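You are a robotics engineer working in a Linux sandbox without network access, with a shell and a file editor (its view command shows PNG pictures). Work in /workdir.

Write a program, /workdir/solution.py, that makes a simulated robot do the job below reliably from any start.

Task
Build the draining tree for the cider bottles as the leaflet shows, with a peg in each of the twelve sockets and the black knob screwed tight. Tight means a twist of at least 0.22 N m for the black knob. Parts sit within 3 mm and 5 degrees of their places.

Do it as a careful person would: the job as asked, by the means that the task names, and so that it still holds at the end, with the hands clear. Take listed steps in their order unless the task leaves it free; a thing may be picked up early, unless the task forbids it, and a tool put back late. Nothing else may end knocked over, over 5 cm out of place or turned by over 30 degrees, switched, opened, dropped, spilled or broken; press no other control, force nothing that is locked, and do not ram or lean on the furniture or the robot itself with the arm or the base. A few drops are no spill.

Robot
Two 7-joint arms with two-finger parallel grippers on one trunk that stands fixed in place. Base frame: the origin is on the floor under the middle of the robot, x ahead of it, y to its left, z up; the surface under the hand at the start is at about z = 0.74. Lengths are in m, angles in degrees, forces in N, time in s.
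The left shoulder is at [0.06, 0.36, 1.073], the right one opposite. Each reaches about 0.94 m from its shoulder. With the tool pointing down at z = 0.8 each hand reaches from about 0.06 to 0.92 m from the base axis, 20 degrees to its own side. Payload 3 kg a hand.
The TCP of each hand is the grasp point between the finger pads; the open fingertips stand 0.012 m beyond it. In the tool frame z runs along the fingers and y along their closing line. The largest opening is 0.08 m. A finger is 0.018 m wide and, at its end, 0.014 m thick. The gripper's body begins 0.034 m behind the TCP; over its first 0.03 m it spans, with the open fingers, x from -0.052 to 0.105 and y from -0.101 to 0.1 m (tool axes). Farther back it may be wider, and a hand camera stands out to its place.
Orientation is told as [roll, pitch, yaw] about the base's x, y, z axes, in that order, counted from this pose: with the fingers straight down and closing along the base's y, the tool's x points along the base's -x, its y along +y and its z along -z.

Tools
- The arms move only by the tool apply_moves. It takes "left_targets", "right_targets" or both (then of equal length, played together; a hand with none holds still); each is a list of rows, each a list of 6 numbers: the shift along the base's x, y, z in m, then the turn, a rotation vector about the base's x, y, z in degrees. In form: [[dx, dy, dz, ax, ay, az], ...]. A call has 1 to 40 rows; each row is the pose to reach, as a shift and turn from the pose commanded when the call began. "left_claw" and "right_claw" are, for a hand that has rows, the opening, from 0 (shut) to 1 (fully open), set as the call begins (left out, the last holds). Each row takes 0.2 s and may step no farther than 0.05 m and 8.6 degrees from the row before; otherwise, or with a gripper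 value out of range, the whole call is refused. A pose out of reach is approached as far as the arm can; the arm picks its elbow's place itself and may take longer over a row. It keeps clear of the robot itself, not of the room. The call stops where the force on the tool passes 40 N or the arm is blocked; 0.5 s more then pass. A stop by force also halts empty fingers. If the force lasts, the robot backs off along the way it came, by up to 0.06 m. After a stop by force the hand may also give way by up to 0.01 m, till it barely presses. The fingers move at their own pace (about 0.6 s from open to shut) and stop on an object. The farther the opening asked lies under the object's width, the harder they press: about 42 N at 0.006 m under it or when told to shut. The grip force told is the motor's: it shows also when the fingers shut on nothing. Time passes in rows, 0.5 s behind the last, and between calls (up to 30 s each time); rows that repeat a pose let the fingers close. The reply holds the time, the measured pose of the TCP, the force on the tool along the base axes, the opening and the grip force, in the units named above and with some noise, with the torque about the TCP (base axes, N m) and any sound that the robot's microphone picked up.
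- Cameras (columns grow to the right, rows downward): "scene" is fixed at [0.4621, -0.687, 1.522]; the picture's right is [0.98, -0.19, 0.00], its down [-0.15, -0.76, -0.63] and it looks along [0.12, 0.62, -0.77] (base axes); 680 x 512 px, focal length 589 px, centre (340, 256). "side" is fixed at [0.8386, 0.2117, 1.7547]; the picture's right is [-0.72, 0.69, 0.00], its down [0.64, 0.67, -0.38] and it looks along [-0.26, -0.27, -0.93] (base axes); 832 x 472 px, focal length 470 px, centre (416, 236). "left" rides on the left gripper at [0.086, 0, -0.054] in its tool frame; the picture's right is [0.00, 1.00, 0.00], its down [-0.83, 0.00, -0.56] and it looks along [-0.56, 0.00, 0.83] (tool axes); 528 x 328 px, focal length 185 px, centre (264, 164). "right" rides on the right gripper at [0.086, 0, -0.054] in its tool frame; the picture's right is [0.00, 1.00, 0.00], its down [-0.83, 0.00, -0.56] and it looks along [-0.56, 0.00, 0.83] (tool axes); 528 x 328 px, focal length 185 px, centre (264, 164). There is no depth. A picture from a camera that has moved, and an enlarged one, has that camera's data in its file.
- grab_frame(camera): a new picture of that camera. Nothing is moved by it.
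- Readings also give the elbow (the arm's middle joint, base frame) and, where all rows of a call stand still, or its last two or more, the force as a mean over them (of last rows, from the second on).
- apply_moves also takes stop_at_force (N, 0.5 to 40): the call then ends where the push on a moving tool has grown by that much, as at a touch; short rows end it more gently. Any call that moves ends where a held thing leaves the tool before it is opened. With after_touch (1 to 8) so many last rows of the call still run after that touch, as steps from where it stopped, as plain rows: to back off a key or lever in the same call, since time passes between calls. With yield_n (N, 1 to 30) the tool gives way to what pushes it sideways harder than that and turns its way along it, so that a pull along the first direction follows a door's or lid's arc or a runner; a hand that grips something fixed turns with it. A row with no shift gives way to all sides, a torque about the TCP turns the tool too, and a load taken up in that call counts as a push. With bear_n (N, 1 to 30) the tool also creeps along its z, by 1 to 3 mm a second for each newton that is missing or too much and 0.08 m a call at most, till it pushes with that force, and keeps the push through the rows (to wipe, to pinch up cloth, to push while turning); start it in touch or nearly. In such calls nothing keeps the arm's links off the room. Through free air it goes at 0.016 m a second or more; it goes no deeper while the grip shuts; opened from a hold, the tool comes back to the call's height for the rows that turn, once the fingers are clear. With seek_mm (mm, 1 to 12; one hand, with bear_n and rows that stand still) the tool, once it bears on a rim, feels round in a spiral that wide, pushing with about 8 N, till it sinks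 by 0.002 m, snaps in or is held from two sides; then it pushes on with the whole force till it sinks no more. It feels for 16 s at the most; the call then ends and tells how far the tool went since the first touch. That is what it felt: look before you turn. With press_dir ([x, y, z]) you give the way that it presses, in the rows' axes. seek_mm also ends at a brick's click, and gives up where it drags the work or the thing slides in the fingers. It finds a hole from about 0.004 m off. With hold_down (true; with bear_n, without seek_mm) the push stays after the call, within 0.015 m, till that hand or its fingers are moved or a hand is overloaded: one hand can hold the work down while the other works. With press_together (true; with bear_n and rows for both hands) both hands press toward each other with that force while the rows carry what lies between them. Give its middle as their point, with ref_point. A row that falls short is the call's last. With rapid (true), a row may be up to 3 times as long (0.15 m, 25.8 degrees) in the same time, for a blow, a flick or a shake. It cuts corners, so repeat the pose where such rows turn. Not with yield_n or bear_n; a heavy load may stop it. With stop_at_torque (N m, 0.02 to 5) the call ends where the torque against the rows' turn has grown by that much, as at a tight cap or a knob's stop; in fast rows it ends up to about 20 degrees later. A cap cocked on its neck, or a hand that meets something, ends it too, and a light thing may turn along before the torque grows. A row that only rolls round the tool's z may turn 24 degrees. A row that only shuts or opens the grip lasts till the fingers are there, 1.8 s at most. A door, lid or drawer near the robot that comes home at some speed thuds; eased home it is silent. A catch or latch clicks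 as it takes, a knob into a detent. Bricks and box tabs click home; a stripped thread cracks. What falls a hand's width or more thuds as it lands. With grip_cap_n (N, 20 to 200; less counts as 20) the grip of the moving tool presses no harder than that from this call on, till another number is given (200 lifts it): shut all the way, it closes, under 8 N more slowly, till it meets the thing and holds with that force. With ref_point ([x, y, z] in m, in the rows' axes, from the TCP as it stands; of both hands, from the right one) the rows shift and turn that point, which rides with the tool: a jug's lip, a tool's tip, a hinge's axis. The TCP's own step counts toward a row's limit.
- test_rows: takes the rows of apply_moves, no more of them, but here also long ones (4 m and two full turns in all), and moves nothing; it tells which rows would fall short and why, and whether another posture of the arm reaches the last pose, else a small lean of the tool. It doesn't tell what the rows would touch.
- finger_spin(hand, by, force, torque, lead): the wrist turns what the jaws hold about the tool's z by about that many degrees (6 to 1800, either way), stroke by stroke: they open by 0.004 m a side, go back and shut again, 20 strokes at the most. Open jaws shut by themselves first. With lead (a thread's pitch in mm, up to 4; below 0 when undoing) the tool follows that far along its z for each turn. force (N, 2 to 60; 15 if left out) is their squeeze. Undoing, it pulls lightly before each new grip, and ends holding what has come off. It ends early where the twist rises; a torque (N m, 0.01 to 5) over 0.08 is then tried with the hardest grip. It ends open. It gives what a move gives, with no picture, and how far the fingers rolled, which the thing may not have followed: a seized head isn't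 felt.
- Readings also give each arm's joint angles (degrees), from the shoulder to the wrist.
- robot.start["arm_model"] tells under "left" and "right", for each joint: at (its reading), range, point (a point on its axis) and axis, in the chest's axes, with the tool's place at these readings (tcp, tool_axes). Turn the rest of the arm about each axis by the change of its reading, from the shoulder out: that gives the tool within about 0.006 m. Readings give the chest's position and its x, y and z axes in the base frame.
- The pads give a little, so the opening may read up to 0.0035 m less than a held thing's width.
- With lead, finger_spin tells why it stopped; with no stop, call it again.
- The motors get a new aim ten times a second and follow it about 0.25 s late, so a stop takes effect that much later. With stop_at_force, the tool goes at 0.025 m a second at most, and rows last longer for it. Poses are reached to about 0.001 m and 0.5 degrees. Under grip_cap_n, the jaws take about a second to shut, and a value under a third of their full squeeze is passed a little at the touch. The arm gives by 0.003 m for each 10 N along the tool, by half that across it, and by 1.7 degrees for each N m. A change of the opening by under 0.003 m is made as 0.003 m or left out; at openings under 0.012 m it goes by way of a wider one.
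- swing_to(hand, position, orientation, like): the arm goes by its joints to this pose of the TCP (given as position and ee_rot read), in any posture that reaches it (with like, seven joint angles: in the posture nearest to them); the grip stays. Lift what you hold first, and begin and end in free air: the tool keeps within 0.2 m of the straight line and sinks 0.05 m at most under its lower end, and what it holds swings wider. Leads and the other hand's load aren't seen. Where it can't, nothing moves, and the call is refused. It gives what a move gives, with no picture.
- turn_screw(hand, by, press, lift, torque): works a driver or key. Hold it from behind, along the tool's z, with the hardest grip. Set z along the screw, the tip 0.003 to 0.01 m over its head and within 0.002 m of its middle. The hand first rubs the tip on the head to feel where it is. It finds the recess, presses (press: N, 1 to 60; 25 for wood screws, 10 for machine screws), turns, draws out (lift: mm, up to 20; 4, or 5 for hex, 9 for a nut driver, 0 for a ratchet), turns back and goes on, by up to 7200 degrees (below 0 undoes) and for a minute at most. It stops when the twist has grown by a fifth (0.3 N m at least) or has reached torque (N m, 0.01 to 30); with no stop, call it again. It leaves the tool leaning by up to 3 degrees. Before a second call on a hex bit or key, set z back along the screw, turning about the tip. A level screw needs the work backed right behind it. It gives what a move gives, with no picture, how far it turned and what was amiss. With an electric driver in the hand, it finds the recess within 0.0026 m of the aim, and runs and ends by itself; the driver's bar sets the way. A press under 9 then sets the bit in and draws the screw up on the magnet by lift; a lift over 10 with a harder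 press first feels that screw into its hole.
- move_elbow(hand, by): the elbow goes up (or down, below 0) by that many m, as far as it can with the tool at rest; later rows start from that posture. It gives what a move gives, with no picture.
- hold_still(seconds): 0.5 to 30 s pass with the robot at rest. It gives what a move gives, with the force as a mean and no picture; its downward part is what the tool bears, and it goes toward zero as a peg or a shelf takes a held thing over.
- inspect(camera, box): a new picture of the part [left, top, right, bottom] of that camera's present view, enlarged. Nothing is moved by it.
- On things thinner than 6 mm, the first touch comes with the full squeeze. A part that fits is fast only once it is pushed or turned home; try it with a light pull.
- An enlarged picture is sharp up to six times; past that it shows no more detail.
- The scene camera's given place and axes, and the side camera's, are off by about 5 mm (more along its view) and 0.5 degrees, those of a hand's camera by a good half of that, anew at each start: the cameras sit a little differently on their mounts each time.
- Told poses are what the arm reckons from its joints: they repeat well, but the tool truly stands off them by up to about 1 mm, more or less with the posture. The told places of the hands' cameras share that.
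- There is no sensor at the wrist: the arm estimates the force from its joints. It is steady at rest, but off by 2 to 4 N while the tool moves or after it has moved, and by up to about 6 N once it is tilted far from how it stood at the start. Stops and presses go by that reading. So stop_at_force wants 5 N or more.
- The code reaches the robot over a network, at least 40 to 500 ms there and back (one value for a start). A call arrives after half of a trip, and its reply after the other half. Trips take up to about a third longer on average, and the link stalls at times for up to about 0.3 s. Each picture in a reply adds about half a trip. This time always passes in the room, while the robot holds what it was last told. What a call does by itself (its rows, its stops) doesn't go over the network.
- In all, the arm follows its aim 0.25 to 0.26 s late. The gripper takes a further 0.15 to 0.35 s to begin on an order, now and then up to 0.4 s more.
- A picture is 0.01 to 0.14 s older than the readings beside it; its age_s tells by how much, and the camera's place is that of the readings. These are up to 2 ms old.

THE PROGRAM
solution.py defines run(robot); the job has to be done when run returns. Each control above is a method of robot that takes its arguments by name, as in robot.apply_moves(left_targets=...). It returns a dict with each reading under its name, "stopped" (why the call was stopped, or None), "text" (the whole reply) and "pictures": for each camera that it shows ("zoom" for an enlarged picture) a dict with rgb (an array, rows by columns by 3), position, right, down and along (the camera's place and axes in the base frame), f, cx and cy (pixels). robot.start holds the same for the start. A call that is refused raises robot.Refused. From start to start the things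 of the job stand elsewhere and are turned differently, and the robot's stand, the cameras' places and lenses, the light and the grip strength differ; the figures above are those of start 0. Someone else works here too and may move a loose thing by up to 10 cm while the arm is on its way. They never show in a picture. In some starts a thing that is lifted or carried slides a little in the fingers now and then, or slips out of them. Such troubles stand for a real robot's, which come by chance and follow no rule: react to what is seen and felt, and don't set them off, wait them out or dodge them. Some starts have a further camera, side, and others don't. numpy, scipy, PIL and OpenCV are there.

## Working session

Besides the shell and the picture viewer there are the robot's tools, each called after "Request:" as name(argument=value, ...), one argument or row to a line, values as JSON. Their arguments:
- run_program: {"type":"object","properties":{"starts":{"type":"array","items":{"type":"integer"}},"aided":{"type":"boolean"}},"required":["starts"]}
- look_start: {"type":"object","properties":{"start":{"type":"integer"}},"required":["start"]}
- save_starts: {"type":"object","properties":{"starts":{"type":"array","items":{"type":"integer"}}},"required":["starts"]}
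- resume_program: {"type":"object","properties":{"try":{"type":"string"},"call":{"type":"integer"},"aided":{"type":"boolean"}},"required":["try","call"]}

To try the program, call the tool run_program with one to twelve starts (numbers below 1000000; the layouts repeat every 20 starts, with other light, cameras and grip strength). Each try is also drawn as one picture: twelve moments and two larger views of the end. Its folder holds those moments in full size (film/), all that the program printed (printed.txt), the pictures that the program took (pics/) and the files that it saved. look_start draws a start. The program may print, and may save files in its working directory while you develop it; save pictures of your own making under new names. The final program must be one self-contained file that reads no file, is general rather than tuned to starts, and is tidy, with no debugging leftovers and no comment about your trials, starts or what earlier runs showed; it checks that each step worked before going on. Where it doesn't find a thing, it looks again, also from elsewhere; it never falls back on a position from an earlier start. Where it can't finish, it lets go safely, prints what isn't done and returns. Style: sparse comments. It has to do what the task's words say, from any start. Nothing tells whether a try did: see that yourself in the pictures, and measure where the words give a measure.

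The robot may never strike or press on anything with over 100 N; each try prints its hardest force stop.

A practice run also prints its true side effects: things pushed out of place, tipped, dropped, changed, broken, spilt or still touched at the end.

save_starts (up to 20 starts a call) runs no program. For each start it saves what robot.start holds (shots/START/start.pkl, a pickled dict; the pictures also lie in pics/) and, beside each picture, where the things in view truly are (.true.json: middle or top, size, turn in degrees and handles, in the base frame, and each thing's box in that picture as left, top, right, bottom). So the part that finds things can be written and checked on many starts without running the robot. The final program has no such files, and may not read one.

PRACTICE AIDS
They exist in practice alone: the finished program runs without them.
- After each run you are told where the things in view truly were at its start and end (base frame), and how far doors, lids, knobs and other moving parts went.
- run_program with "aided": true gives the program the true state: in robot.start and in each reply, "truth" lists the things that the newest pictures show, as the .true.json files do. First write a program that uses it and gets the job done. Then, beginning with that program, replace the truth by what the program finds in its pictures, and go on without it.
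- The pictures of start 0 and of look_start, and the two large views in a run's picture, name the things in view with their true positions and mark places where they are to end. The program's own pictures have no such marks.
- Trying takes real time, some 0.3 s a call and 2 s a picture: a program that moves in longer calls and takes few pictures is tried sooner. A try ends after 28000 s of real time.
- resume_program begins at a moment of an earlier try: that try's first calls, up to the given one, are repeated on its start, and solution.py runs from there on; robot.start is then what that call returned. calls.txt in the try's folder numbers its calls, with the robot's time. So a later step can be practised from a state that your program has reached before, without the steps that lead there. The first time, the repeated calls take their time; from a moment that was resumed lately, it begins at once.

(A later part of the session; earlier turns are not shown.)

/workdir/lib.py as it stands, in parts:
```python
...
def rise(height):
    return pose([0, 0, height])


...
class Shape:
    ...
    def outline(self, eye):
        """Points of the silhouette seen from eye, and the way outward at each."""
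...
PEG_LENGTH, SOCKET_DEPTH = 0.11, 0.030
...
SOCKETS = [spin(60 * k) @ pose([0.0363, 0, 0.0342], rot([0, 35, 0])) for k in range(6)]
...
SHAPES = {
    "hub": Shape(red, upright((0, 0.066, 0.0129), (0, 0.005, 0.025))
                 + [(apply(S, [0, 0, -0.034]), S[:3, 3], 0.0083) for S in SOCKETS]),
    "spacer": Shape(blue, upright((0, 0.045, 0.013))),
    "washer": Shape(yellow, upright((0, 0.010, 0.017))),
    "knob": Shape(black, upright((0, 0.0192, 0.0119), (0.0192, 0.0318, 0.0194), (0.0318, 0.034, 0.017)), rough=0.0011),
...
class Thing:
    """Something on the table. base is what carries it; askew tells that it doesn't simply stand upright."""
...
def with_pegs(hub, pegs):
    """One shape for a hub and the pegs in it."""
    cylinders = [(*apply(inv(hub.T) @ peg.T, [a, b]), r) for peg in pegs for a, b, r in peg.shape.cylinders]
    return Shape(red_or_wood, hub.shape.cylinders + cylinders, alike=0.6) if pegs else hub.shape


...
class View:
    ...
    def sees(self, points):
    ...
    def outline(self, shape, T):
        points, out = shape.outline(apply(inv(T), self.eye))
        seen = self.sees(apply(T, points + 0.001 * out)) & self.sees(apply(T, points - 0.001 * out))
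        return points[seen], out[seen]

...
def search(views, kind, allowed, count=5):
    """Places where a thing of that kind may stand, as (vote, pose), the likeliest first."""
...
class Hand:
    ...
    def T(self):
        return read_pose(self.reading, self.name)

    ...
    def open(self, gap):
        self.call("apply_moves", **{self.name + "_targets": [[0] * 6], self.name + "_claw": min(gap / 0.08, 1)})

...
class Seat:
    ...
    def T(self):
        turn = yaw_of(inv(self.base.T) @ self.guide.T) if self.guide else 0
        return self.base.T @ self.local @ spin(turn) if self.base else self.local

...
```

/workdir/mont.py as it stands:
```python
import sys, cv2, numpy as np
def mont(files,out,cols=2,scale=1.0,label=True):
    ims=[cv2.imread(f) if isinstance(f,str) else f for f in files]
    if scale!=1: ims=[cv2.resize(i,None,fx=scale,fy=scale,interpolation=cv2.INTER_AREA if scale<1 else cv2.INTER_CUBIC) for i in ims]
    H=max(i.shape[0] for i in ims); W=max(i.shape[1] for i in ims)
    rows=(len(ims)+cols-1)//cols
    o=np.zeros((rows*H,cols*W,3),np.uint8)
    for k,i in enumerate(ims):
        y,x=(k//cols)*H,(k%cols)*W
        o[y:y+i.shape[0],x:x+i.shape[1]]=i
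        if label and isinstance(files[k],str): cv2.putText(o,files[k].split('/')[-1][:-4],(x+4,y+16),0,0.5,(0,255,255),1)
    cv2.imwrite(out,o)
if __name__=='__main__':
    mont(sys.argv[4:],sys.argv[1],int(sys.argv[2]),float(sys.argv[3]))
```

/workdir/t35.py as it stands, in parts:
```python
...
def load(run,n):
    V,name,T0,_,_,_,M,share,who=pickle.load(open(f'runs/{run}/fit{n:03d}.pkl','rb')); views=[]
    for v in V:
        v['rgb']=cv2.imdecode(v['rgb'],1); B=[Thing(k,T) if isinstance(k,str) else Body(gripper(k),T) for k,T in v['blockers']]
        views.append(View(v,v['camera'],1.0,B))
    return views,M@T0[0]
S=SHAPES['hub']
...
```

```bash
cd /workdir && grep -hE "hub\+|seated hub|thread|recover|ASKEW|plan hub" runs/041_start3/log.txt | cut -c1-190; echo; grep -hE "hub\+|seated hub|thread|recover|ASKEW|plan hub" runs/041_start13/log.txt | cut -c1-190; echo; grep -hE "hub\+" runs/0[34][0-9]_*/log.txt | awk '{print $6}' | sort | uniq -c | tr '\n' ';'
```

```text
[39|25] plan hub to dish left cost 5.26 tilt 55 lean 55 h 58 w 26 at[542.  391.1 740. ] q[ -17.   10.   -0.  142.   83.   53. -146.] cpu 3.7
[87|44]   fit#15 seated hub share 0.00 d[0. 0. 0.] r[0. 0. 0.] at[560.3 128.7 770. ] L0 truth[-2.7 -2.3  0. ] dyaw 29.0
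[97|50]   fit#16 seated hub share 0.82 d[ 0.3 -0.1  1.3] r[0.1 0.2 1.7] at[562.6 130.8 771.3] L0 truth[-0.3 -0.2  1.3] dyaw 0.7
[97|50] thread hub 31.7 truth[-0.7 -0.3  0. ] dyaw 0.7 cpu 8.4
[116|61]   fit#20 check_approach hub+ share 0.85 d[-0.  -1.1  0. ] r[-0. -0. -0.] at[594.  112.  804.2] L35
[146|78]   fit#26 check_approach hub+ share 0.94 d[ 0.5 -0.3  0. ] r[ 0.  0. -0.] at[594.6 148.7 803.9] L35
[175|95]   fit#32 check_approach hub+ share 0.93 d[ 0.7 -0.2  0. ] r[ 0.  0. -0.] at[561.1  92.8 803.8] L35
[207|113]   fit#38 check_approach hub+ share 1.00 d[ 0.6 -0.7  0. ] r[-0. -0.  0.] at[564.3 167.4 803.9] L35
[237|130]   fit#44 check_approach hub+ share 1.00 d[0.4 1.1 0. ] r[ 0.  0. -0.] at[530.7 112.5 803.9] L35
[279|153]   fit#52 check_approach hub+ share 0.95 d[-0.2 -0.1  0. ] r[ 0. -0.  0.] at[532.7 149.1 804.3] L35
[326|177]   fit#58 settle hub+ share 0.74 d[-0.  -0.3 -0. ] r[-0.1 -0.  -0. ] at[563.2 130.3 770. ] L0 truth[ 0.2 -0.7 -0. ] dyaw -0.3
[326|177] thread spacer 28.7 truth[ 0.2 -0.7  0. ] dyaw -0.3 cpu 2.8
[326|177] plan hub to dish left cost 2.24 tilt 15 lean 15 h 57 w 26 at[ 543.9 -307.1  740. ] q[56. 57. -3. 61. -2. 47. 16.] cpu 2.2
[385|206] recover hub found L66 at[526.3 -30.9 776.5] truth[-0.7 -0.9  0.5] dyaw -9.4 cpu 36.8
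[385|206] plan ASKEW hub to dish left cost 2.49 tilt 60 lean 6 h 58 w 26 at[527.3  -0.6 763.3] q[ 40.  28.   3. 107.  -8.  50. -44.] cpu 3.3
[450|223]   fit#71 settle hub+ share 0.00 d[ 0.  0. -0.] r[ 0.  0. -0.] at[562.9 130.4 770. ] L0 truth[-0.1 -0.6 -0. ] dyaw -13.3
[450|223]   fit#72 seated hub share 0.70 d[-0.6 -0.1  0.3] r[ 0.  -0.1  0.3] at[561.5 132.4 881.3] L0 truth[-0.6  1.3  0.3] dyaw -28.9
[450|223] plan ASKEW hub to dish left cost 4.63 tilt 55 lean 55 h 58 w 26 at[562.  130.8 881. ] q[   8.    1.    3.  129.   66.   62. -120.] cpu 4.0
[487|239]   fit#76 settle hub+ share 0.50 d[ 0.5 -0.8  0. ] r[-0.  -0.  -0.2] at[569.4 123.7 770. ] L0 truth[ 6.4 -7.3  0. ] dyaw -11.4
[487|239]   fit#77 seated hub share 0.86 d[ 0.3 -0.6 -0.2] r[-0.3  0.1 -0.6] at[562.3 130.2 880.8] L0 truth[ 0.2 -0.6 -0.2] dyaw -0.0
[487|239] plan ASKEW hub to dish left cost 5.10 tilt 55 lean 55 h 58 w 26 at[561.7 130.6 881. ] q[  19.   -7.    1.  139.   87.   34. -114.] cpu 3.9
[521|255]   fit#81 settle hub+ share 0.13 d[ 0.1 -0.   0. ] r[ 0.  -0.  -0.1] at[569.5 120.7 770. ] L0 truth[  6.5 -10.3   0. ] dyaw -23.5
[521|255]   fit#82 seated hub share 0.87 d[ 0.3  0.  -0.4] r[-0.3  0.1 -0.3] at[561.9 129.9 880.6] L0 truth[-0.2 -0.9 -0.4] dyaw 0.3
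[521|255] thread hub 18.6 truth[ 6.4 -7.3  0. ] dyaw -11.4 48.3 truth[-0.3 -0.4  0. ] dyaw 0.3 cpu 60.7
[557|274] thread washer 18.6 truth[ 6.4 -6.9  0. ] dyaw -11.4 48.3 truth[-0.3  0.   0. ] dyaw 0.3 cpu 2.0
[770|303] thread knob 18.6 truth[ 6.4 -6.8  0. ] dyaw -11.4 48.3 truth[-0.2  0.1  0. ] dyaw 0.3 cpu 2.0
[795|315]   fit#94 check_approach hub+ share 0.83 d[0.4 0.3 0. ] r[ 0. -0.  0.] at[597.9 124.3 915. ] L35
[850|342]   fit#102 check_approach hub+ share 0.81 d[0.2 0.8 0. ] r[-0. -0.  0.] at[585.8 158.3 915.1] L35
[885|360]   fit#108 check_approach hub+ share 0.91 d[-0.1 -0.6  0. ] r[ 0. -0. -0.] at[572.6  96.  915.3] L35
[917|377]   fit#114 check_approach hub+ share 1.00 d[-0.1  0.1  0. ] r[-0. -0.  0.] at[549.9 164.7 915.2] L35
[959|401]   fit#121 check_approach hub+ share 1.00 d[-1.2 -0.9  0. ] r[-0.  0.  0.] at[537.3 104.1 915.9] L35
[988|418]   fit#126 check_approach hub+ share 0.94 d[-0.2 -0.1  0. ] r[ 0. -0.  0.] at[526.  138.4 915.3] L35

[35|25] plan hub to dish left cost 5.36 tilt 55 lean 55 h 58 w 26 at[600.  359.8 740. ] q[ -15.   37.    2.   96.   32.   92. -150.] cpu 3.2
[80|44]   fit#15 seated hub share 0.00 d[ 0. -0. -0.] r[ 0.  0. -0.] at[488.5 117.  770. ] L0 truth[-1.5 -3.  -0. ] dyaw -30.0
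[90|50]   fit#16 seated hub share 0.98 d[-0.  -0.1  0.6] r[ 0.2  0.  -0.2] at[490.5 119.9 770.6] L0 truth[ 0.6 -0.2  0.6] dyaw -0.2
[90|50] thread hub 29.8 truth[ 0.5 -1.   0. ] dyaw -0.2 cpu 8.6
[106|60]   fit#20 check_approach hub+ share 0.90 d[-0.2  0.4 -0. ] r[ 0.  0. -0.] at[522.4 138.4 804.3] L35
[134|77]   fit#26 check_approach hub+ share 0.80 d[ 0.6 -0.7  0. ] r[ 0. -0. -0.] at[520.9 100.5 803.9] L35
[167|96]   fit#32 check_approach hub+ share 0.94 d[0.7 0.8 0. ] r[-0.  0.  0.] at[489.2 156.2 803.8] L35
[196|114]   fit#38 check_approach hub+ share 0.88 d[-0.4 -0.2 -0. ] r[-0. -0. -0.] at[490.6  82.3 804.4] L35
[234|133]   fit#44 check_approach hub+ share 0.88 d[ 0.5 -0.8  0. ] r[ 0. -0. -0.] at[459.7 139.3 803.9] L35
[264|151]   fit#50 check_approach hub+ share 1.00 d[-0. -0.  0.] r[0. 0. 0.] at[459.5 103.5 804.2] L35
[310|176]   fit#56 settle hub+ share 0.77 d[-0.1 -0.2 -0. ] r[-0.1  0.   0.2] at[491.  118.4 770. ] L0 truth[-0.  -0.5 -0. ] dyaw -0.4
[310|176] thread spacer 27.6 truth[-0.  -0.6 -0. ] dyaw -0.4 cpu 2.8
[310|176] plan hub to dish left cost 2.00 tilt 0 lean 0 h 56 w 26 at[331.3 -66.9 740. ] q[ 47.  10.  10. 136.  -3.  34.  28.] cpu 2.1
[364|206] recover hub found L66 at[439.5 286.8 776.4] truth[ 0.5 -0.2  0.4] dyaw -10.3 cpu 38.1
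[364|206] plan ASKEW hub to dish right cost 2.96 tilt 60 lean 6 h 58 w 26 at[441.9 256.7 763. ] q[ 59.  58.   4.  55.  -7.  73. -31.] cpu 1.7
[434|225]   fit#69 settle hub+ share 0.00 d[0. 0. 0.] r[0. 0. 0.] at[490.6 118.6 770. ] L0 truth[-0.4 -0.4 -0. ] dyaw -12.4
[434|225]   fit#70 seated hub share 0.97 d[-0.5  0.4  0.2] r[-0.1 -0.1 -0.6] at[490.6 117.3 881.2] L0 truth[ 0.5 -1.7  0.2] dyaw -30.0
[434|225] plan ASKEW hub to dish right cost 4.70 tilt 55 lean 55 h 58 w 26 at[490.2 119.2 881. ] q[  44.    7.    0.  122.   83.   34. -110.] cpu 4.7
[471|241]   fit#74 settle hub+ share 0.47 d[-0.6  1.3  0. ] r[-0.   0.  -0.8] at[481.7 126.9 770. ] L0 truth[-9.3  7.9  0. ] dyaw -9.2
[471|241]   fit#75 seated hub share 0.81 d[ 0.7  0.2 -0.3] r[0.4 0.2 1.8] at[489.4 118.6 880.7] L0 truth[-0.3 -0.6 -0.3] dyaw -0.4
[471|241] plan ASKEW hub to dish right cost 5.16 tilt 55 lean 55 h 58 w 26 at[489.9 119.1 881. ] q[  44.    7.    0.  122.   83.   34. -110.] cpu 4.6
[504|257]   fit#79 settle hub+ share 0.17 d[-0.  -0.2 -0. ] r[-0.   0.  -0.4] at[483.7 120.9 770. ] L0 truth[-7.3  1.9 -0. ] dyaw -7.5
[504|257]   fit#80 seated hub share 0.87 d[ 0.3  1.1 -0.1] r[ 0.  -0.   0.1] at[489.7 118.1 880.9] L0 truth[-0.3 -0.9 -0.1] dyaw -0.0
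[504|257] thread hub 18.8 truth[-8.9  8.1 -0. ] dyaw -9.2 49.0 truth[0.2 0.2 0. ] dyaw -0.0 cpu 61.5
[534|274] thread washer 18.8 truth[-8.7  8.1 -0. ] dyaw -9.2 49.0 truth[0.4 0.2 0. ] dyaw -0.0 cpu 2.0
[729|295] thread knob 18.8 truth[-8.6  7.7 -0. ] dyaw -9.2 49.0 truth[ 0.5 -0.2  0. ] dyaw -0.0 cpu 1.5
[752|307]   fit#92 check_approach hub+ share 1.00 d[0.9 0.2 0. ] r[ 0. -0. -0.] at[526.  111.  914.7] L35
[783|325]   fit#98 check_approach hub+ share 0.81 d[0.5 1.1 0. ] r[-0.  0.  0.] at[513.6 146.8 914.9] L35
[814|343]   fit#104 check_approach hub+ share 0.95 d[-0.5 -0.1  0. ] r[-0. -0.  0.] at[502.   85.1 915.5] L35
[845|361]   fit#110 check_approach hub+ share 0.99 d[-0.1  0.7 -0. ] r[-0.  0.  0.] at[478.4 153.2 915.3] L35
[876|379]   fit#116 check_approach hub+ share 0.98 d[0.5 0.3 0. ] r[ 0. -0.  0.] at[465.9  90.5 914.9] L35
[907|397]   fit#122 check_approach hub+ share 0.87 d[-0.5 -0.3  0. ] r[-0.  0. -0.] at[454.8 124.6 915.5] L35

     10 0.00;      1 0.13;      1 0.17;      1 0.19;      1 0.29;      1 0.30;      1 0.35;      1 0.36;      1 0.40;      2 0.41;      1 0.42;      1 0.43;      1 0.44;      1 0.45;      1 0.46;      2 0.47;      1 0.48;      1 0.50;      3 0.51;      2 0.52;      1 0.53;      2 0.54;      3 0.55;      3 0.56;      3 0.57;      4 0.58;      6 0.59;      3 0.60;     10 0.61;      1 0.62;      4 0.63;      3 0.64;      3 0.65;      3 0.66;      5 0.67;      5 0.68;      6 0.69;      2 0.70;      6 0.71;      3 0.72;      6 0.73;     11 0.74;     13 0.75;      4 0.76;     12 0.77;     12 0.78;     13 0.79;     11 0.80;     27 0.81;      8 0.82;     11 0.83;      5 0.84;     30 0.85;     21 0.86;     14 0.87;     33 0.88;     10 0.89;     29 0.90;     21 0.91;     16 0.92;     22 0.93;     38 0.94;     27 0.95;     12 0.96;     17 0.97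;     18 0.98;      6 0.99;    209 1.00;
```

```bash
cd /workdir && grep -E "settle hub\+" runs/0[234][0-9]_*/log.txt | sed -E 's/runs\/([0-9]+_start[0-9]+).*fit#([0-9]+) settle hub\+ share ([0-9.]+).*L0/\1 \2 \3/' | sed -E 's/ +/ /g' | awk '{printf "%s | ", $0; if (NR%3==0) print ""}' | cut -c1-260 | tail -70; python3 mont.py v/b.png 3 1.0 runs/041_start3/fit058.jpg runs/041_start3/fit071.jpg runs/041_start3/fit076.jpg runs/041_start13/fit074.jpg runs/039_start7/fit123.jpg runs/041_start3/fit082.jpg
```

```text
025_start7 136 0.58 truth[-0.9 -2.1 -0. ] dyaw 0.4 | 025_start7 137 0.52 truth[-0.8 -1.4 -0. ] dyaw 0.4 | 025_start9 27 0.76 truth[ 0.4 -0.3 -0. ] dyaw -0.4 | 
025_start9 31 0.65 truth[ 0.5 -0.4 -0. ] dyaw 0.7 | 025_start9 32 0.56 truth[-1. -0.4 -0. ] dyaw 4.0 | 025_start9 36 0.71 truth[ 0.9 -0.8 -0. ] dyaw -1.3 | 
025_start9 37 0.70 truth[-0.1 -0.2 -0. ] dyaw -0.7 | 025_start9 41 0.77 truth[-1.2 0.4 -0. ] dyaw 0.1 | 025_start9 42 0.78 truth[-0.3 0.6 -0. ] dyaw 0.2 | 
025_start9 46 0.68 truth[ 0.1 -0.9 -0. ] dyaw 0.9 | 025_start9 47 0.48 truth[-1.2 1.1 -0. ] dyaw -2.5 | 025_start9 51 0.66 truth[-0.8 0.2 -0. ] dyaw -0.4 | 
025_start9 52 0.60 truth[-0.6 -1.4 -0. ] dyaw 1.6 | 025_start9 57 0.78 truth[ 0.2 -0.8 -0. ] dyaw 0.4 | 025_start9 62 0.59 truth[ 0.9 -1. -0. ] dyaw 0.9 | 
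025_start9 89 0.70 truth[-0.7 -0. -0. ] dyaw 1.8 | 025_start9 93 0.65 truth[-0.2 0.6 -0. ] dyaw -2.5 | 025_start9 94 0.51 truth[-1. 0.4 -0. ] dyaw -3.8 | 
025_start9 98 0.65 truth[ 0.1 1. -0. ] dyaw 0.3 | 025_start9 99 0.72 truth[ 0.3 1. -0. ] dyaw 0.3 | 025_start9 103 0.73 truth[ 0.4 1.3 -0. ] dyaw -2.6 | 
025_start9 105 0.71 truth[ 0.4 1.2 -0. ] dyaw -1.8 | 025_start9 106 0.67 truth[ 1. 0.9 -0. ] dyaw -1.1 | 025_start9 110 0.62 truth[ 0.9 -0.5 -0. ] dyaw -2.8 | 
025_start9 112 0.61 truth[ 0.9 0.2 -0. ] dyaw -2.8 | 025_start9 113 0.61 truth[ 0.8 -0.2 -0. ] dyaw -3.2 | 025_start9 117 0.53 truth[-0.6 -0. -0. ] dyaw -1.2 | 
025_start9 118 0.51 truth[ 0.3 -0.7 -0. ] dyaw 1.8 | 026_start44 52 0.83 | 026_start44 57 0.61 | 
026_start45 55 0.78 | 026_start45 60 0.54 | 026_start46 50 0.69 | 
026_start46 55 0.62 | 026_start47 62 0.80 | 026_start47 67 0.57 | 
026_start48 50 0.83 | 026_start48 55 0.60 | 026_start49 50 0.70 | 
026_start49 55 0.62 | 026_start50 50 0.57 | 026_start50 55 0.74 | 
026_start51 50 0.75 | 026_start51 55 0.62 | 026_start52 54 0.76 | 
026_start52 59 0.59 | 026_start53 56 0.82 | 026_start53 61 0.62 | 
027_start1 49 0.64 truth[-0.4 0.6 -0. ] dyaw 0.3 | 027_start13 50 0.78 truth[-0.5 -0.5 -0. ] dyaw -0.1 | 027_start13 55 0.58 truth[ 0.1 -0.6 -0. ] dyaw 0.3 | 
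027_start14 52 0.73 truth[ 1.9 -0.6 -0. ] dyaw 0.1 | 027_start14 63 0.55 truth[ 0.4 -1.5 -0. ] dyaw 0.5 | 027_start15 62 0.75 truth[ 0.6 -1. -0. ] dyaw 0.2 | 
027_start15 67 0.58 truth[ 0.3 0.5 -0. ] dyaw 0.4 | 027_start16 80 0.83 truth[ 0.4 -1.9 -0. ] dyaw 0.1 | 027_start16 85 0.54 truth[ 1. -2.1 -0. ] dyaw -0.3 | 
027_start17 69 0.48 truth[ 0.1 -0.8 -0. ] dyaw 0.1 | 027_start17 74 0.65 truth[-0.3 -0.1 -0. ] dyaw -0.4 | 027_start17 76 0.60 truth[-0.2 -0.5 -0. ] dyaw -0.7 | 
027_start17 78 0.56 truth[-0.2 -0.2 -0. ] dyaw -0.5 | 027_start17 105 0.38 truth[ 0.5 -0. -0. ] dyaw -1.7 | 027_start17 130 0.35 truth[ 0.6 0.3 -0. ] dyaw -0.9 | 
027_start17 155 0.61 truth[-0.3 -0.7 -0. ] dyaw -0.9 | 027_start17 181 0.36 truth[ 1.1 1. -0. ] dyaw -0.7 | 027_start17 209 0.46 truth[-0.4 -0.3 -0. ] dyaw -0.4 | 
027_start18 50 0.73 truth[-1. 0.2 -0. ] dyaw -0.7 | 027_start18 55 0.65 truth[-1. 1.3 -0. ] dyaw -0.7 | 027_start19 50 0.78 truth[ 1.7 -1.5 -0. ] dyaw 0.2 | 
027_start19 61 0.56 truth[ 0. -2.1 -0. ] dyaw 0.5 | 027_start3 67 0.78 truth[ 0.5 -0.2 -0. ] dyaw 0.5 | 027_start3 72 0.62 truth[ 0.2 0.1 -0. ] dyaw 0.6 | 
027_start4 63 0.96 truth[ 0.7 -0.1 -0. ] dyaw -0.3 | 027_start4 69 0.72 truth[-0.3 -1.1 -0. ] dyaw -0.4 | 030_start54 50 0.73 | 
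030_start54 55 0.51 | 030_start55 50 0.88 | 030_start55 55 0.63 | 
030_start56 50 0.75 | 030_start56 55 0.59 | 030_start57 56 0.82 | 
030_start57 61 0.69 | 030_start58 50 0.74 | 030_start58 55 0.75 | 
030_start59 73 0.67 | 030_start59 75 0.46 | 030_start59 80 0.61 | 
030_start60 50 0.79 | 030_start60 55 0.68 | 030_start61 50 0.74 | 
030_start61 55 0.62 | 030_start62 63 0.88 | 030_start62 68 0.64 | 
030_start63 52 0.69 | 030_start63 57 0.54 | 030_start66 50 0.61 | 
030_start66 55 0.60 | 030_start68 50 0.78 | 030_start68 55 0.51 | 
035_start64 56 0.88 | 035_start64 61 0.61 | 035_start65 58 0.83 | 
035_start65 63 0.59 | 035_start67 56 0.88 | 035_start67 61 0.53 | 
035_start69 58 0.79 | 035_start69 63 0.56 | 035_start70 56 0.68 | 
035_start70 61 0.61 | 035_start71 60 0.69 | 035_start71 65 0.61 | 
035_start72 56 0.76 | 035_start72 61 0.58 | 035_start73 56 0.74 | 
035_start73 61 0.43 | 035_start74 56 0.73 | 035_start74 61 0.59 | 
035_start75 56 0.87 | 035_start75 61 0.59 | 035_start76 56 0.77 | 
035_start76 61 0.68 | 035_start79 56 0.85 | 035_start79 61 0.67 | 
036_start0 56 0.82 truth[ 0.4 -0.7 -0. ] dyaw -0.5 | 036_start0 61 0.61 truth[ 0.4 -1. -0. ] dyaw -0.4 | 036_start1 56 0.85 truth[-0.3 -0.1 -0. ] dyaw 0.5 | 
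036_start13 56 0.81 truth[-0.5 -0.7 -0. ] dyaw 0.1 | 036_start13 61 0.55 truth[-1.4 -1. -0. ] dyaw 0.1 | 036_start15 79 0.88 truth[ 0.3 -1.3 -0. ] dyaw -0.0 | 
036_start15 84 0.61 truth[ 1.3 0.1 -0. ] dyaw -0.1 | 036_start2 58 0.79 truth[-1.3 -0. -0. ] dyaw 0.2 | 036_start2 63 0.65 truth[-0.9 -1.2 -0. ] dyaw 0.5 | 
036_start3 65 0.78 truth[-0.1 -0.9 -0. ] dyaw 0.1 | 036_start3 70 0.55 truth[ 0.4 -0.8 -0. ] dyaw 0.2 | 036_start5 56 0.76 truth[-0.1 0.2 -0. ] dyaw 0.2 | 
036_start5 61 0.56 truth[ 0.6 0.5 -0. ] dyaw -0.5 | 036_start6 56 0.85 truth[-0. -0.1 -0. ] dyaw -0.4 | 036_start6 61 0.67 truth[ 0.7 -0. -0. ] dyaw 0.3 | 
036_start8 58 0.73 truth[ 0.9 -0.4 -0. ] dyaw -0.4 | 036_start8 63 0.30 truth[-0.7 -1.3 -0. ] dyaw -0.6 | 037_start77 56 0.82 | 
037_start77 61 0.58 | 037_start78 58 0.71 | 037_start78 63 0.68 | 
037_start80 56 0.75 | 037_start80 61 0.54 | 037_start81 56 0.78 | 
037_start81 61 0.59 | 037_start82 58 0.74 | 037_start82 63 0.61 | 
037_start83 56 0.77 | 037_start83 61 0.61 | 037_start84 56 0.85 | 
037_start84 61 0.59 | 037_start85 56 0.81 | 037_start85 61 0.69 | 
037_start86 56 0.72 | 037_start86 61 0.63 | 037_start87 56 0.74 | 
037_start87 61 0.57 | 037_start88 58 0.84 | 037_start88 63 0.51 | 
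037_start89 58 0.84 | 037_start89 63 0.60 | 039_start1 72 0.00 truth[-1.8 3.6 0. ] dyaw -0.6 | 
039_start1 74 0.47 truth[ 0.4 0.2 -0. ] dyaw -0.9 | 039_start1 79 0.66 truth[ 0.1 0.6 -0. ] dyaw -0.1 | 039_start11 84 0.41 truth[ 1.7 -0.1 -0. ] dyaw -0.1 | 
039_start11 86 0.64 truth[ 0.6 -1.1 -0. ] dyaw 0.2 | 039_start11 97 0.63 truth[ 0.2 1.3 -0. ] dyaw -0.1 | 039_start14 56 0.75 truth[ 1.3 0.4 -0. ] dyaw -0.0 | 
039_start14 82 0.19 truth[ 4.6 6.9 -0. ] dyaw -11.9 | 039_start2 56 0.87 truth[-1.5 -0.1 -0. ] dyaw 0.5 | 039_start2 84 0.00 truth[-0.4 -0.2 -0. ] dyaw -13.5 | 
039_start4 88 0.73 truth[ 1.9 -1.4 -0. ] dyaw 1.5 | 039_start4 90 0.57 truth[ 0.3 -1.8 -0. ] dyaw 0.6 | 039_start4 107 0.56 truth[ 0.8 -2.2 -0. ] dyaw -0.7 | 
039_start7 56 0.80 truth[ 0.3 -1.4 -0. ] dyaw -0.5 | 039_start7 123 0.78 truth[ 1. -1.5 -0. ] dyaw -0.1 | 039_start9 70 0.45 truth[-0.5 -4.5 -0. ] dyaw 0.4 | 
039_start9 75 0.57 truth[ 2.4 -4.4 -0. ] dyaw 1.4 | 041_start0 87 0.70 truth[ 0.9 -2.4 -0. ] dyaw -2.0 | 041_start0 89 0.44 truth[-0.4 0.4 -0. ] dyaw 0.2 | 
041_start0 94 0.67 truth[-0.3 -0.4 -0. ] dyaw -0.3 | 041_start10 70 0.70 truth[-0.3 -1.2 0. ] dyaw 1.3 | 041_start10 72 0.42 truth[-0.1 -0.8 -0. ] dyaw -0.1 | 
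041_start10 83 0.74 truth[ 0.5 0.3 -0. ] dyaw -0.3 | 041_start13 56 0.77 truth[-0. -0.5 -0. ] dyaw -0.4 | 041_start13 69 0.00 truth[-0.4 -0.4 -0. ] dyaw -12.4 | 
041_start13 74 0.47 truth[-9.3 7.9 0. ] dyaw -9.2 | 041_start13 79 0.17 truth[-7.3 1.9 -0. ] dyaw -7.5 | 041_start16 58 0.74 truth[ 1.6 -0.6 -0. ] dyaw -0.6 | 
041_start16 63 0.63 truth[ 1.6 -0.7 -0. ] dyaw -0.6 | 041_start17 56 0.83 truth[-0.7 -0.2 -0. ] dyaw -0.2 | 041_start17 61 0.68 truth[-0.8 -0.4 -0. ] dyaw -0.8 | 
041_start19 87 0.66 truth[ 2.2 -1. -0. ] dyaw 0.5 | 041_start19 100 0.58 truth[ 1.1 -0.6 -0. ] dyaw 0.8 | 041_start19 106 0.74 truth[ 1.2 -1.9 -0. ] dyaw 0.8 | 
041_start3 58 0.74 truth[ 0.2 -0.7 -0. ] dyaw -0.3 | 041_start3 71 0.00 truth[-0.1 -0.6 -0. ] dyaw -13.3 | 041_start3 76 0.50 truth[ 6.4 -7.3 0. ] dyaw -11.4 | 
041_start3 81 0.13 truth[ 6.5 -10.3 0. ] dyaw -23.5 | 041_start5 64 0.40 truth[-6.5 1.1 -0. ] dyaw -6.8 | 041_start5 66 0.52 truth[-0.2 0.1 -0. ] dyaw -0.4 | 
041_start5 71 0.41 truth[ 0.8 -0.4 -0. ] dyaw -0.0 | 041_start6 63 0.88 truth[ 1. 0.1 -0. ] dyaw 0.1 | 041_start6 68 0.55 truth[ 0.9 -0.2 -0. ] dyaw 0.1 | 
041_start8 86 0.81 truth[ 0.8 -0.7 -0. ] dyaw 0.4 | 041_start8 91 0.48 truth[ 0.5 0.1 -0. ] dyaw -0.2 | 
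```

View /workdir/v/b.png

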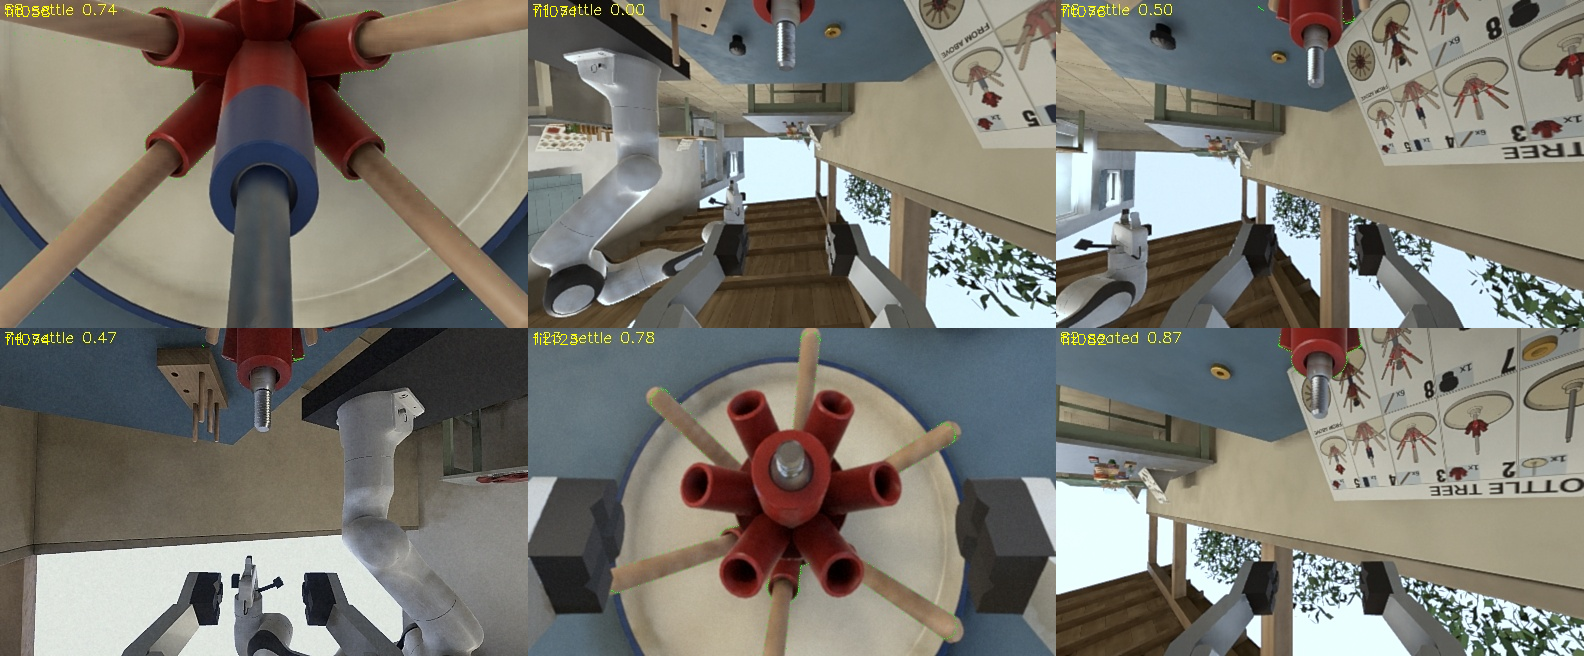

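```bash
cd /workdir && export OMP_NUM_THREADS=1 OPENBLAS_NUM_THREADS=1 && cat src/[a-y]_*.py > lib.py && cat > t36.py <<'E'
import sys,re,glob,pickle
from lib import *
from t35 import load
rows=[]
for d in sorted(glob.glob('runs/03[679]_*')+glob.glob('runs/041_*')):
    try: L=open(d+'/log.txt').read()
    except: continue
    for m in re.finditer(r'fit#(\d+) (settle hub\+|seated hub|seated spacer) share ([\d.]+).* at\[ *[\d.]+ +[-\d.]+ +([\d.]+) *\] L\d+(.*)',L):
        n=int(m[1])
        if m[2]!='settle hub+' and float(m[4])<765: continue
        try: V,T=load(d[5:],n)
        except Exception as e: continue
        if m[2]=='settle hub+':
            pegs=[Thing('peg',T@S@rise(-SOCKET_DEPTH)) for S in SOCKETS]; hub=Thing('hub',T)
            sh=with_pegs(hub,pegs); pts=np.vstack([p.points for p in pegs+[hub]])
        else:
            sh=SHAPES[m[2].split()[1]]; pts=Thing(m[2].split()[1],T).points
        seen=max(v.sees(pts).mean() for v in V); cnt=sum(len(v.outline(sh,T)[0]) for v in V)
        dy=re.search(r'dyaw ([-\d.]+)',m[5])
        rows.append((m[2],seen,cnt,len(V),float(m[3]),float(dy[1]) if dy else np.nan,d[5:],n))
for k in ('settle hub+','seated hub','seated spacer'):
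    R=sorted([r for r in rows if r[0]==k],key=lambda r:r[1]); print(k,len(R), 'seen quantiles',np.quantile([r[1] for r in R],[0,.1,.25,.5,.75,1]).round(2))
    for r in R[:26 if k!='seated spacer' else 8]: print(f'   seen {r[1]:.2f} n {r[2]} views {r[3]} share {r[4]:.2f} dyaw {r[5]} {r[6]} {r[7]}')
E
python3 t36.py
```

```text
settle hub+ 86 seen quantiles [0.  0.  0.5 0.5 0.5 0.6]
   seen 0.00 n 0 views 1 share 0.00 dyaw -13.5 039_start2 84
   seen 0.00 n 0 views 1 share 0.00 dyaw -12.4 041_start13 69
   seen 0.00 n 0 views 1 share 0.00 dyaw -13.3 041_start3 71
   seen 0.01 n 11 views 1 share 0.17 dyaw -7.5 041_start13 79
   seen 0.01 n 10 views 1 share 0.13 dyaw -23.5 041_start3 81
   seen 0.01 n 7 views 1 share 0.00 dyaw -0.6 039_start1 72
   seen 0.03 n 24 views 1 share 0.47 dyaw -9.2 041_start13 74
   seen 0.03 n 34 views 1 share 0.41 dyaw -0.1 039_start11 84
   seen 0.03 n 32 views 1 share 0.50 dyaw -11.4 041_start3 76
   seen 0.04 n 44 views 1 share 0.70 dyaw -2.0 041_start0 87
   seen 0.04 n 44 views 1 share 0.70 dyaw 1.3 041_start10 70
   seen 0.04 n 47 views 1 share 0.40 dyaw -6.8 041_start5 64
   seen 0.05 n 51 views 1 share 0.57 dyaw 1.4 039_start9 75
   seen 0.08 n 83 views 1 share 0.73 dyaw 1.5 039_start4 88
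   seen 0.10 n 107 views 1 share 0.45 dyaw 0.4 039_start9 70
   seen 0.29 n 284 views 1 share 0.58 dyaw 0.8 041_start19 100
   seen 0.30 n 275 views 1 share 0.78 dyaw -0.1 039_start7 123
   seen 0.30 n 289 views 1 share 0.74 dyaw 0.8 041_start19 106
   seen 0.40 n 335 views 1 share 0.19 dyaw -11.9 039_start14 82
   seen 0.45 n 344 views 1 share 0.61 dyaw -0.1 036_start15 84
   seen 0.47 n 309 views 1 share 0.59 dyaw nan 037_start81 61
   seen 0.47 n 340 views 1 share 0.59 dyaw nan 037_start84 61
   seen 0.48 n 251 views 1 share 0.75 dyaw nan 037_start80 56
   seen 0.48 n 316 views 1 share 0.54 dyaw nan 037_start80 61
   seen 0.48 n 344 views 1 share 0.61 dyaw nan 037_start82 63
   seen 0.48 n 348 views 1 share 0.74 dyaw -0.3 041_start10 83
seated hub 120 seen quantiles [0.  0.  0.  0.8 0.9 1. ]
   seen 0.00 n 0 views 1 share 0.00 dyaw 29.0 036_start0 15
   seen 0.00 n 0 views 1 share 0.00 dyaw -30.0 036_start1 15
   seen 0.00 n 0 views 1 share 0.00 dyaw -30.0 036_start13 15
   seen 0.00 n 0 views 1 share 0.00 dyaw -30.0 036_start15 38
   seen 0.00 n 0 views 1 share 0.00 dyaw -29.0 036_start2 15
   seen 0.00 n 0 views 1 share 0.00 dyaw -30.0 036_start3 15
   seen 0.00 n 0 views 1 share 0.00 dyaw -30.0 036_start5 15
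   seen 0.00 n 0 views 1 share 0.00 dyaw -30.0 036_start6 15
   seen 0.00 n 0 views 1 share 0.00 dyaw 29.0 036_start8 15
   seen 0.00 n 0 views 1 share 0.00 dyaw -30.0 036_start9 15
   seen 0.00 n 0 views 1 share 0.00 dyaw nan 037_start77 15
   seen 0.00 n 0 views 1 share 0.00 dyaw nan 037_start78 17
   seen 0.00 n 0 views 1 share 0.00 dyaw nan 037_start80 15
   seen 0.00 n 0 views 1 share 0.00 dyaw nan 037_start81 15
   seen 0.00 n 0 views 1 share 0.00 dyaw nan 037_start82 15
   seen 0.00 n 0 views 1 share 0.00 dyaw nan 037_start83 15
   seen 0.00 n 0 views 1 share 0.00 dyaw nan 037_start84 15
   seen 0.00 n 0 views 1 share 0.00 dyaw nan 037_start85 15
   seen 0.00 n 0 views 1 share 0.00 dyaw nan 037_start86 15
   seen 0.00 n 0 views 1 share 0.00 dyaw nan 037_start87 15
   seen 0.00 n 0 views 1 share 0.00 dyaw nan 037_start88 15
   seen 0.00 n 0 views 1 share 0.00 dyaw nan 037_start89 15
   seen 0.00 n 0 views 1 share 0.00 dyaw -30.0 039_start1 15
   seen 0.00 n 0 views 1 share 0.00 dyaw 29.0 039_start11 15
   seen 0.00 n 0 views 1 share 0.00 dyaw 28.0 039_start14 15
   seen 0.00 n 0 views 1 share 0.00 dyaw -30.0 039_start2 15
seated spacer 44 seen quantiles [0.  0.  0.8 0.8 0.8 0.9]
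   seen 0.00 n 0 views 1 share 0.00 dyaw nan 039_start1 73
   seen 0.00 n 0 views 1 share 0.00 dyaw nan 039_start11 85
   seen 0.00 n 0 views 1 share 0.00 dyaw nan 039_start4 89
   seen 0.00 n 0 views 1 share 0.00 dyaw nan 041_start0 88
   seen 0.00 n 0 views 1 share 0.00 dyaw nan 041_start10 71
   seen 0.00 n 0 views 1 share 0.00 dyaw nan 041_start5 65
   seen 0.20 n 37 views 1 share 0.92 dyaw nan 039_start9 71
   seen 0.75 n 79 views 1 share 0.95 dyaw nan 036_start13 57
```

```bash
cd /workdir && export OMP_NUM_THREADS=1 OPENBLAS_NUM_THREADS=1 && grep -nE "fit#8[0-9] |thread|DROP|TROUBLE|recover" runs/039_start14/log.txt | cut -c1-170 | head -30; cat > t37.py <<'E'
import sys,re,glob,pickle
from lib import *
from t35 import load
rows=[]
for d in sorted(glob.glob('runs/03[79]_*')+glob.glob('runs/041_*')):
    try: L=open(d+'/log.txt').read()
    except: continue
    for m in re.finditer(r'fit#(\d+) seated (\w+) share ([\d.]+).* at\[ *[\d.]+ +[-\d.]+ +([\d.]+) *\] L\d+(.*)',L):
        n=int(m[1])
        try: V,T=load(d[5:],n)
        except Exception as e: continue
        pts=Thing(m[2],T).points
        S=[v.sees(pts).mean() for v in V]
        dy=re.search(r'dyaw ([-\d.]+)',m[5])
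        rows.append((m[2],min(S),len(V),float(m[3]),float(dy[1]) if dy else np.nan,d[5:],n,float(m[4])))
for k in ('hub','spacer','washer','knob','peg'):
  for nv in (1,2):
    R=sorted([r for r in rows if r[0]==k and r[2]==nv and r[1]>0],key=lambda r:r[1])
    if not R: continue
    print(k,nv,len(R), 'seen quantiles',np.array2string(np.quantile([r[1] for r in R],[0,.1,.25,.5,.75,1]),precision=2))
    print('    ',' | '.join(f'{r[1]:.2f} s{r[3]:.2f} y{r[4]} {r[5]} {r[6]}' for r in R[:12] if r[1]<0.6))
E
python3 t37.py; python3 mont.py v/b.png 2 1.0 runs/039_start14/fit082.jpg runs/041_start19/fit100.jpg
```

```text
23:[79|50] thread hub 31.3 truth[ 0.  -0.8  0. ] dyaw -0.7 cpu 6.3
99:[283|178] thread spacer 30.0 truth[1.3 0.4 0. ] dyaw -0.0 cpu 2.8
107:[302|190] DROP hub over the dish at [ 601.4  176.3 1051.6]
108:[307|192] advance: TROUBLE the hub has slipped out of the fingers
124:[393|222] recover hub found L118 at[621.9 189.7 829.7] truth[-0.1 -0.3 -0.3] dyaw 0.9 cpu 61.3
135:[440|242] bring: TROUBLE the dish isn't where it was
146:[484|268]   fit#80 measure_hold hub share 0.93 d[0.2 0.2 0.1] r[-0.2  0.   0.4] at[577.2 198.7 996.2] L0 truth[0.2 0.8 0.2] dyaw -0.6
147:[484|268]   fit#81 measure_rod rod share 0.57 d[-0.2  0.2 -0. ] r[0. 0. 0.] at[576.  199.1 740. ] L0 truth[ 0.1  0.1 -0. ]
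150:[498|274]   fit#82 settle hub+ share 0.19 d[-0.1 -0.4  0. ] r[-0.  -0.   0.1] at[581.6 204.9 770. ] L0 truth[ 4.6  6.9 -0. ] dyaw -11.9
151:[498|274]   fit#83 seated hub share 0.93 d[ 0.1 -0.3 -1.6] r[0.1 0.2 0.2] at[576.4 199.  879.4] L0 truth[ 0.5  0.1 -1.6] dyaw 0.1
152:[498|274] thread hub 30.0 truth[1.4 1.3 0. ] dyaw -24.0 60.1 truth[0.1 0.  0. ] dyaw 0.1 cpu 76.6
154:[505|279]   fit#84 settle washer share 1.00 d[ 0.4 -0.5 -0. ] r[ 0.  0. -0.] at[ 649.3 -238.8  740. ] L0
156:[516|285]   fit#85 measure_hold washer share 1.00 d[ 0.7 -0.  -0.5] r[-0.   0.9  0. ] at[576.4 199.4 996.3] L1
157:[516|285]   fit#86 measure_rod rod share 0.84 d[ 0.  -0.   0.4] r[-0. -0. -0.] at[576.2 199.  740.4] L0 truth[0.2 0.  0.4]
161:[525|291]   fit#87 seated washer share 1.00 d[ 0.2 -0.2 -0.7] r[0.  0.2 0. ] at[576.3 198.8 946.3] L0
162:[525|291] thread washer 30.0 truth[1.4 1.3 0. ] dyaw -24.0 60.1 truth[0.1 0.1 0. ] dyaw 0.1 cpu 1.3
164:[530|296]   fit#88 settle knob share 0.90 d[-0.8  0.4  0. ] r[-0. -0.  0.] at[ 824.6 -242.9  740. ] L0
166:[540|302]   fit#89 measure_hold knob share 0.97 d[ 0.4 -0.  -0.4] r[ 0.  0. -0.] at[575.8 199.6 996.9] L0
175:[719|311] thread knob 30.0 truth[1.4 1.1 0. ] dyaw -24.0 60.1 truth[ 0.1 -0.1  0. ] dyaw 0.1 cpu 1.2
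hub 1 37 seen quantiles [0.02 0.14 0.82 0.85 0.86 1.  ]
     0.02 s0.70 y-28.9 041_start3 72 | 0.04 s0.97 y-30.0 041_start13 70 | 0.12 s0.84 y1.1 039_start2 85 | 0.13 s0.87 y0.3 041_start3 82 | 0.14 s0.86 y-0.0 041_start3 77 | 0.16 s0.87 y-0.0 041_start13 80 | 0.18 s0.81 y-0.4 041_start13 75 | 0.51 s0.86 y0.4 039_start9 76
hub 2 28 seen quantiles [0.83 0.84 0.85 0.87 0.88 0.89]
     
spacer 1 23 seen quantiles [0.2  0.77 0.77 0.8  0.82 0.87]
     0.20 s0.92 ynan 039_start9 71
spacer 2 6 seen quantiles [0.82 0.84 0.87 0.87 0.87 0.87]
     
washer 1 29 seen quantiles [0.89 0.89 0.89 0.91 0.95 0.98]
     
knob 1 30 seen quantiles [0.91 0.92 0.99 0.99 0.99 1.  ]
     
peg 1 364 seen quantiles [0.48 0.64 0.64 0.64 0.64 0.66]
     0.48 s1.00 ynan 039_start96 68 | 0.59 s0.29 ynan 039_start11 28
peg 2 24 seen quantiles [0.62 0.64 0.64 0.64 0.64 0.66]
     
```

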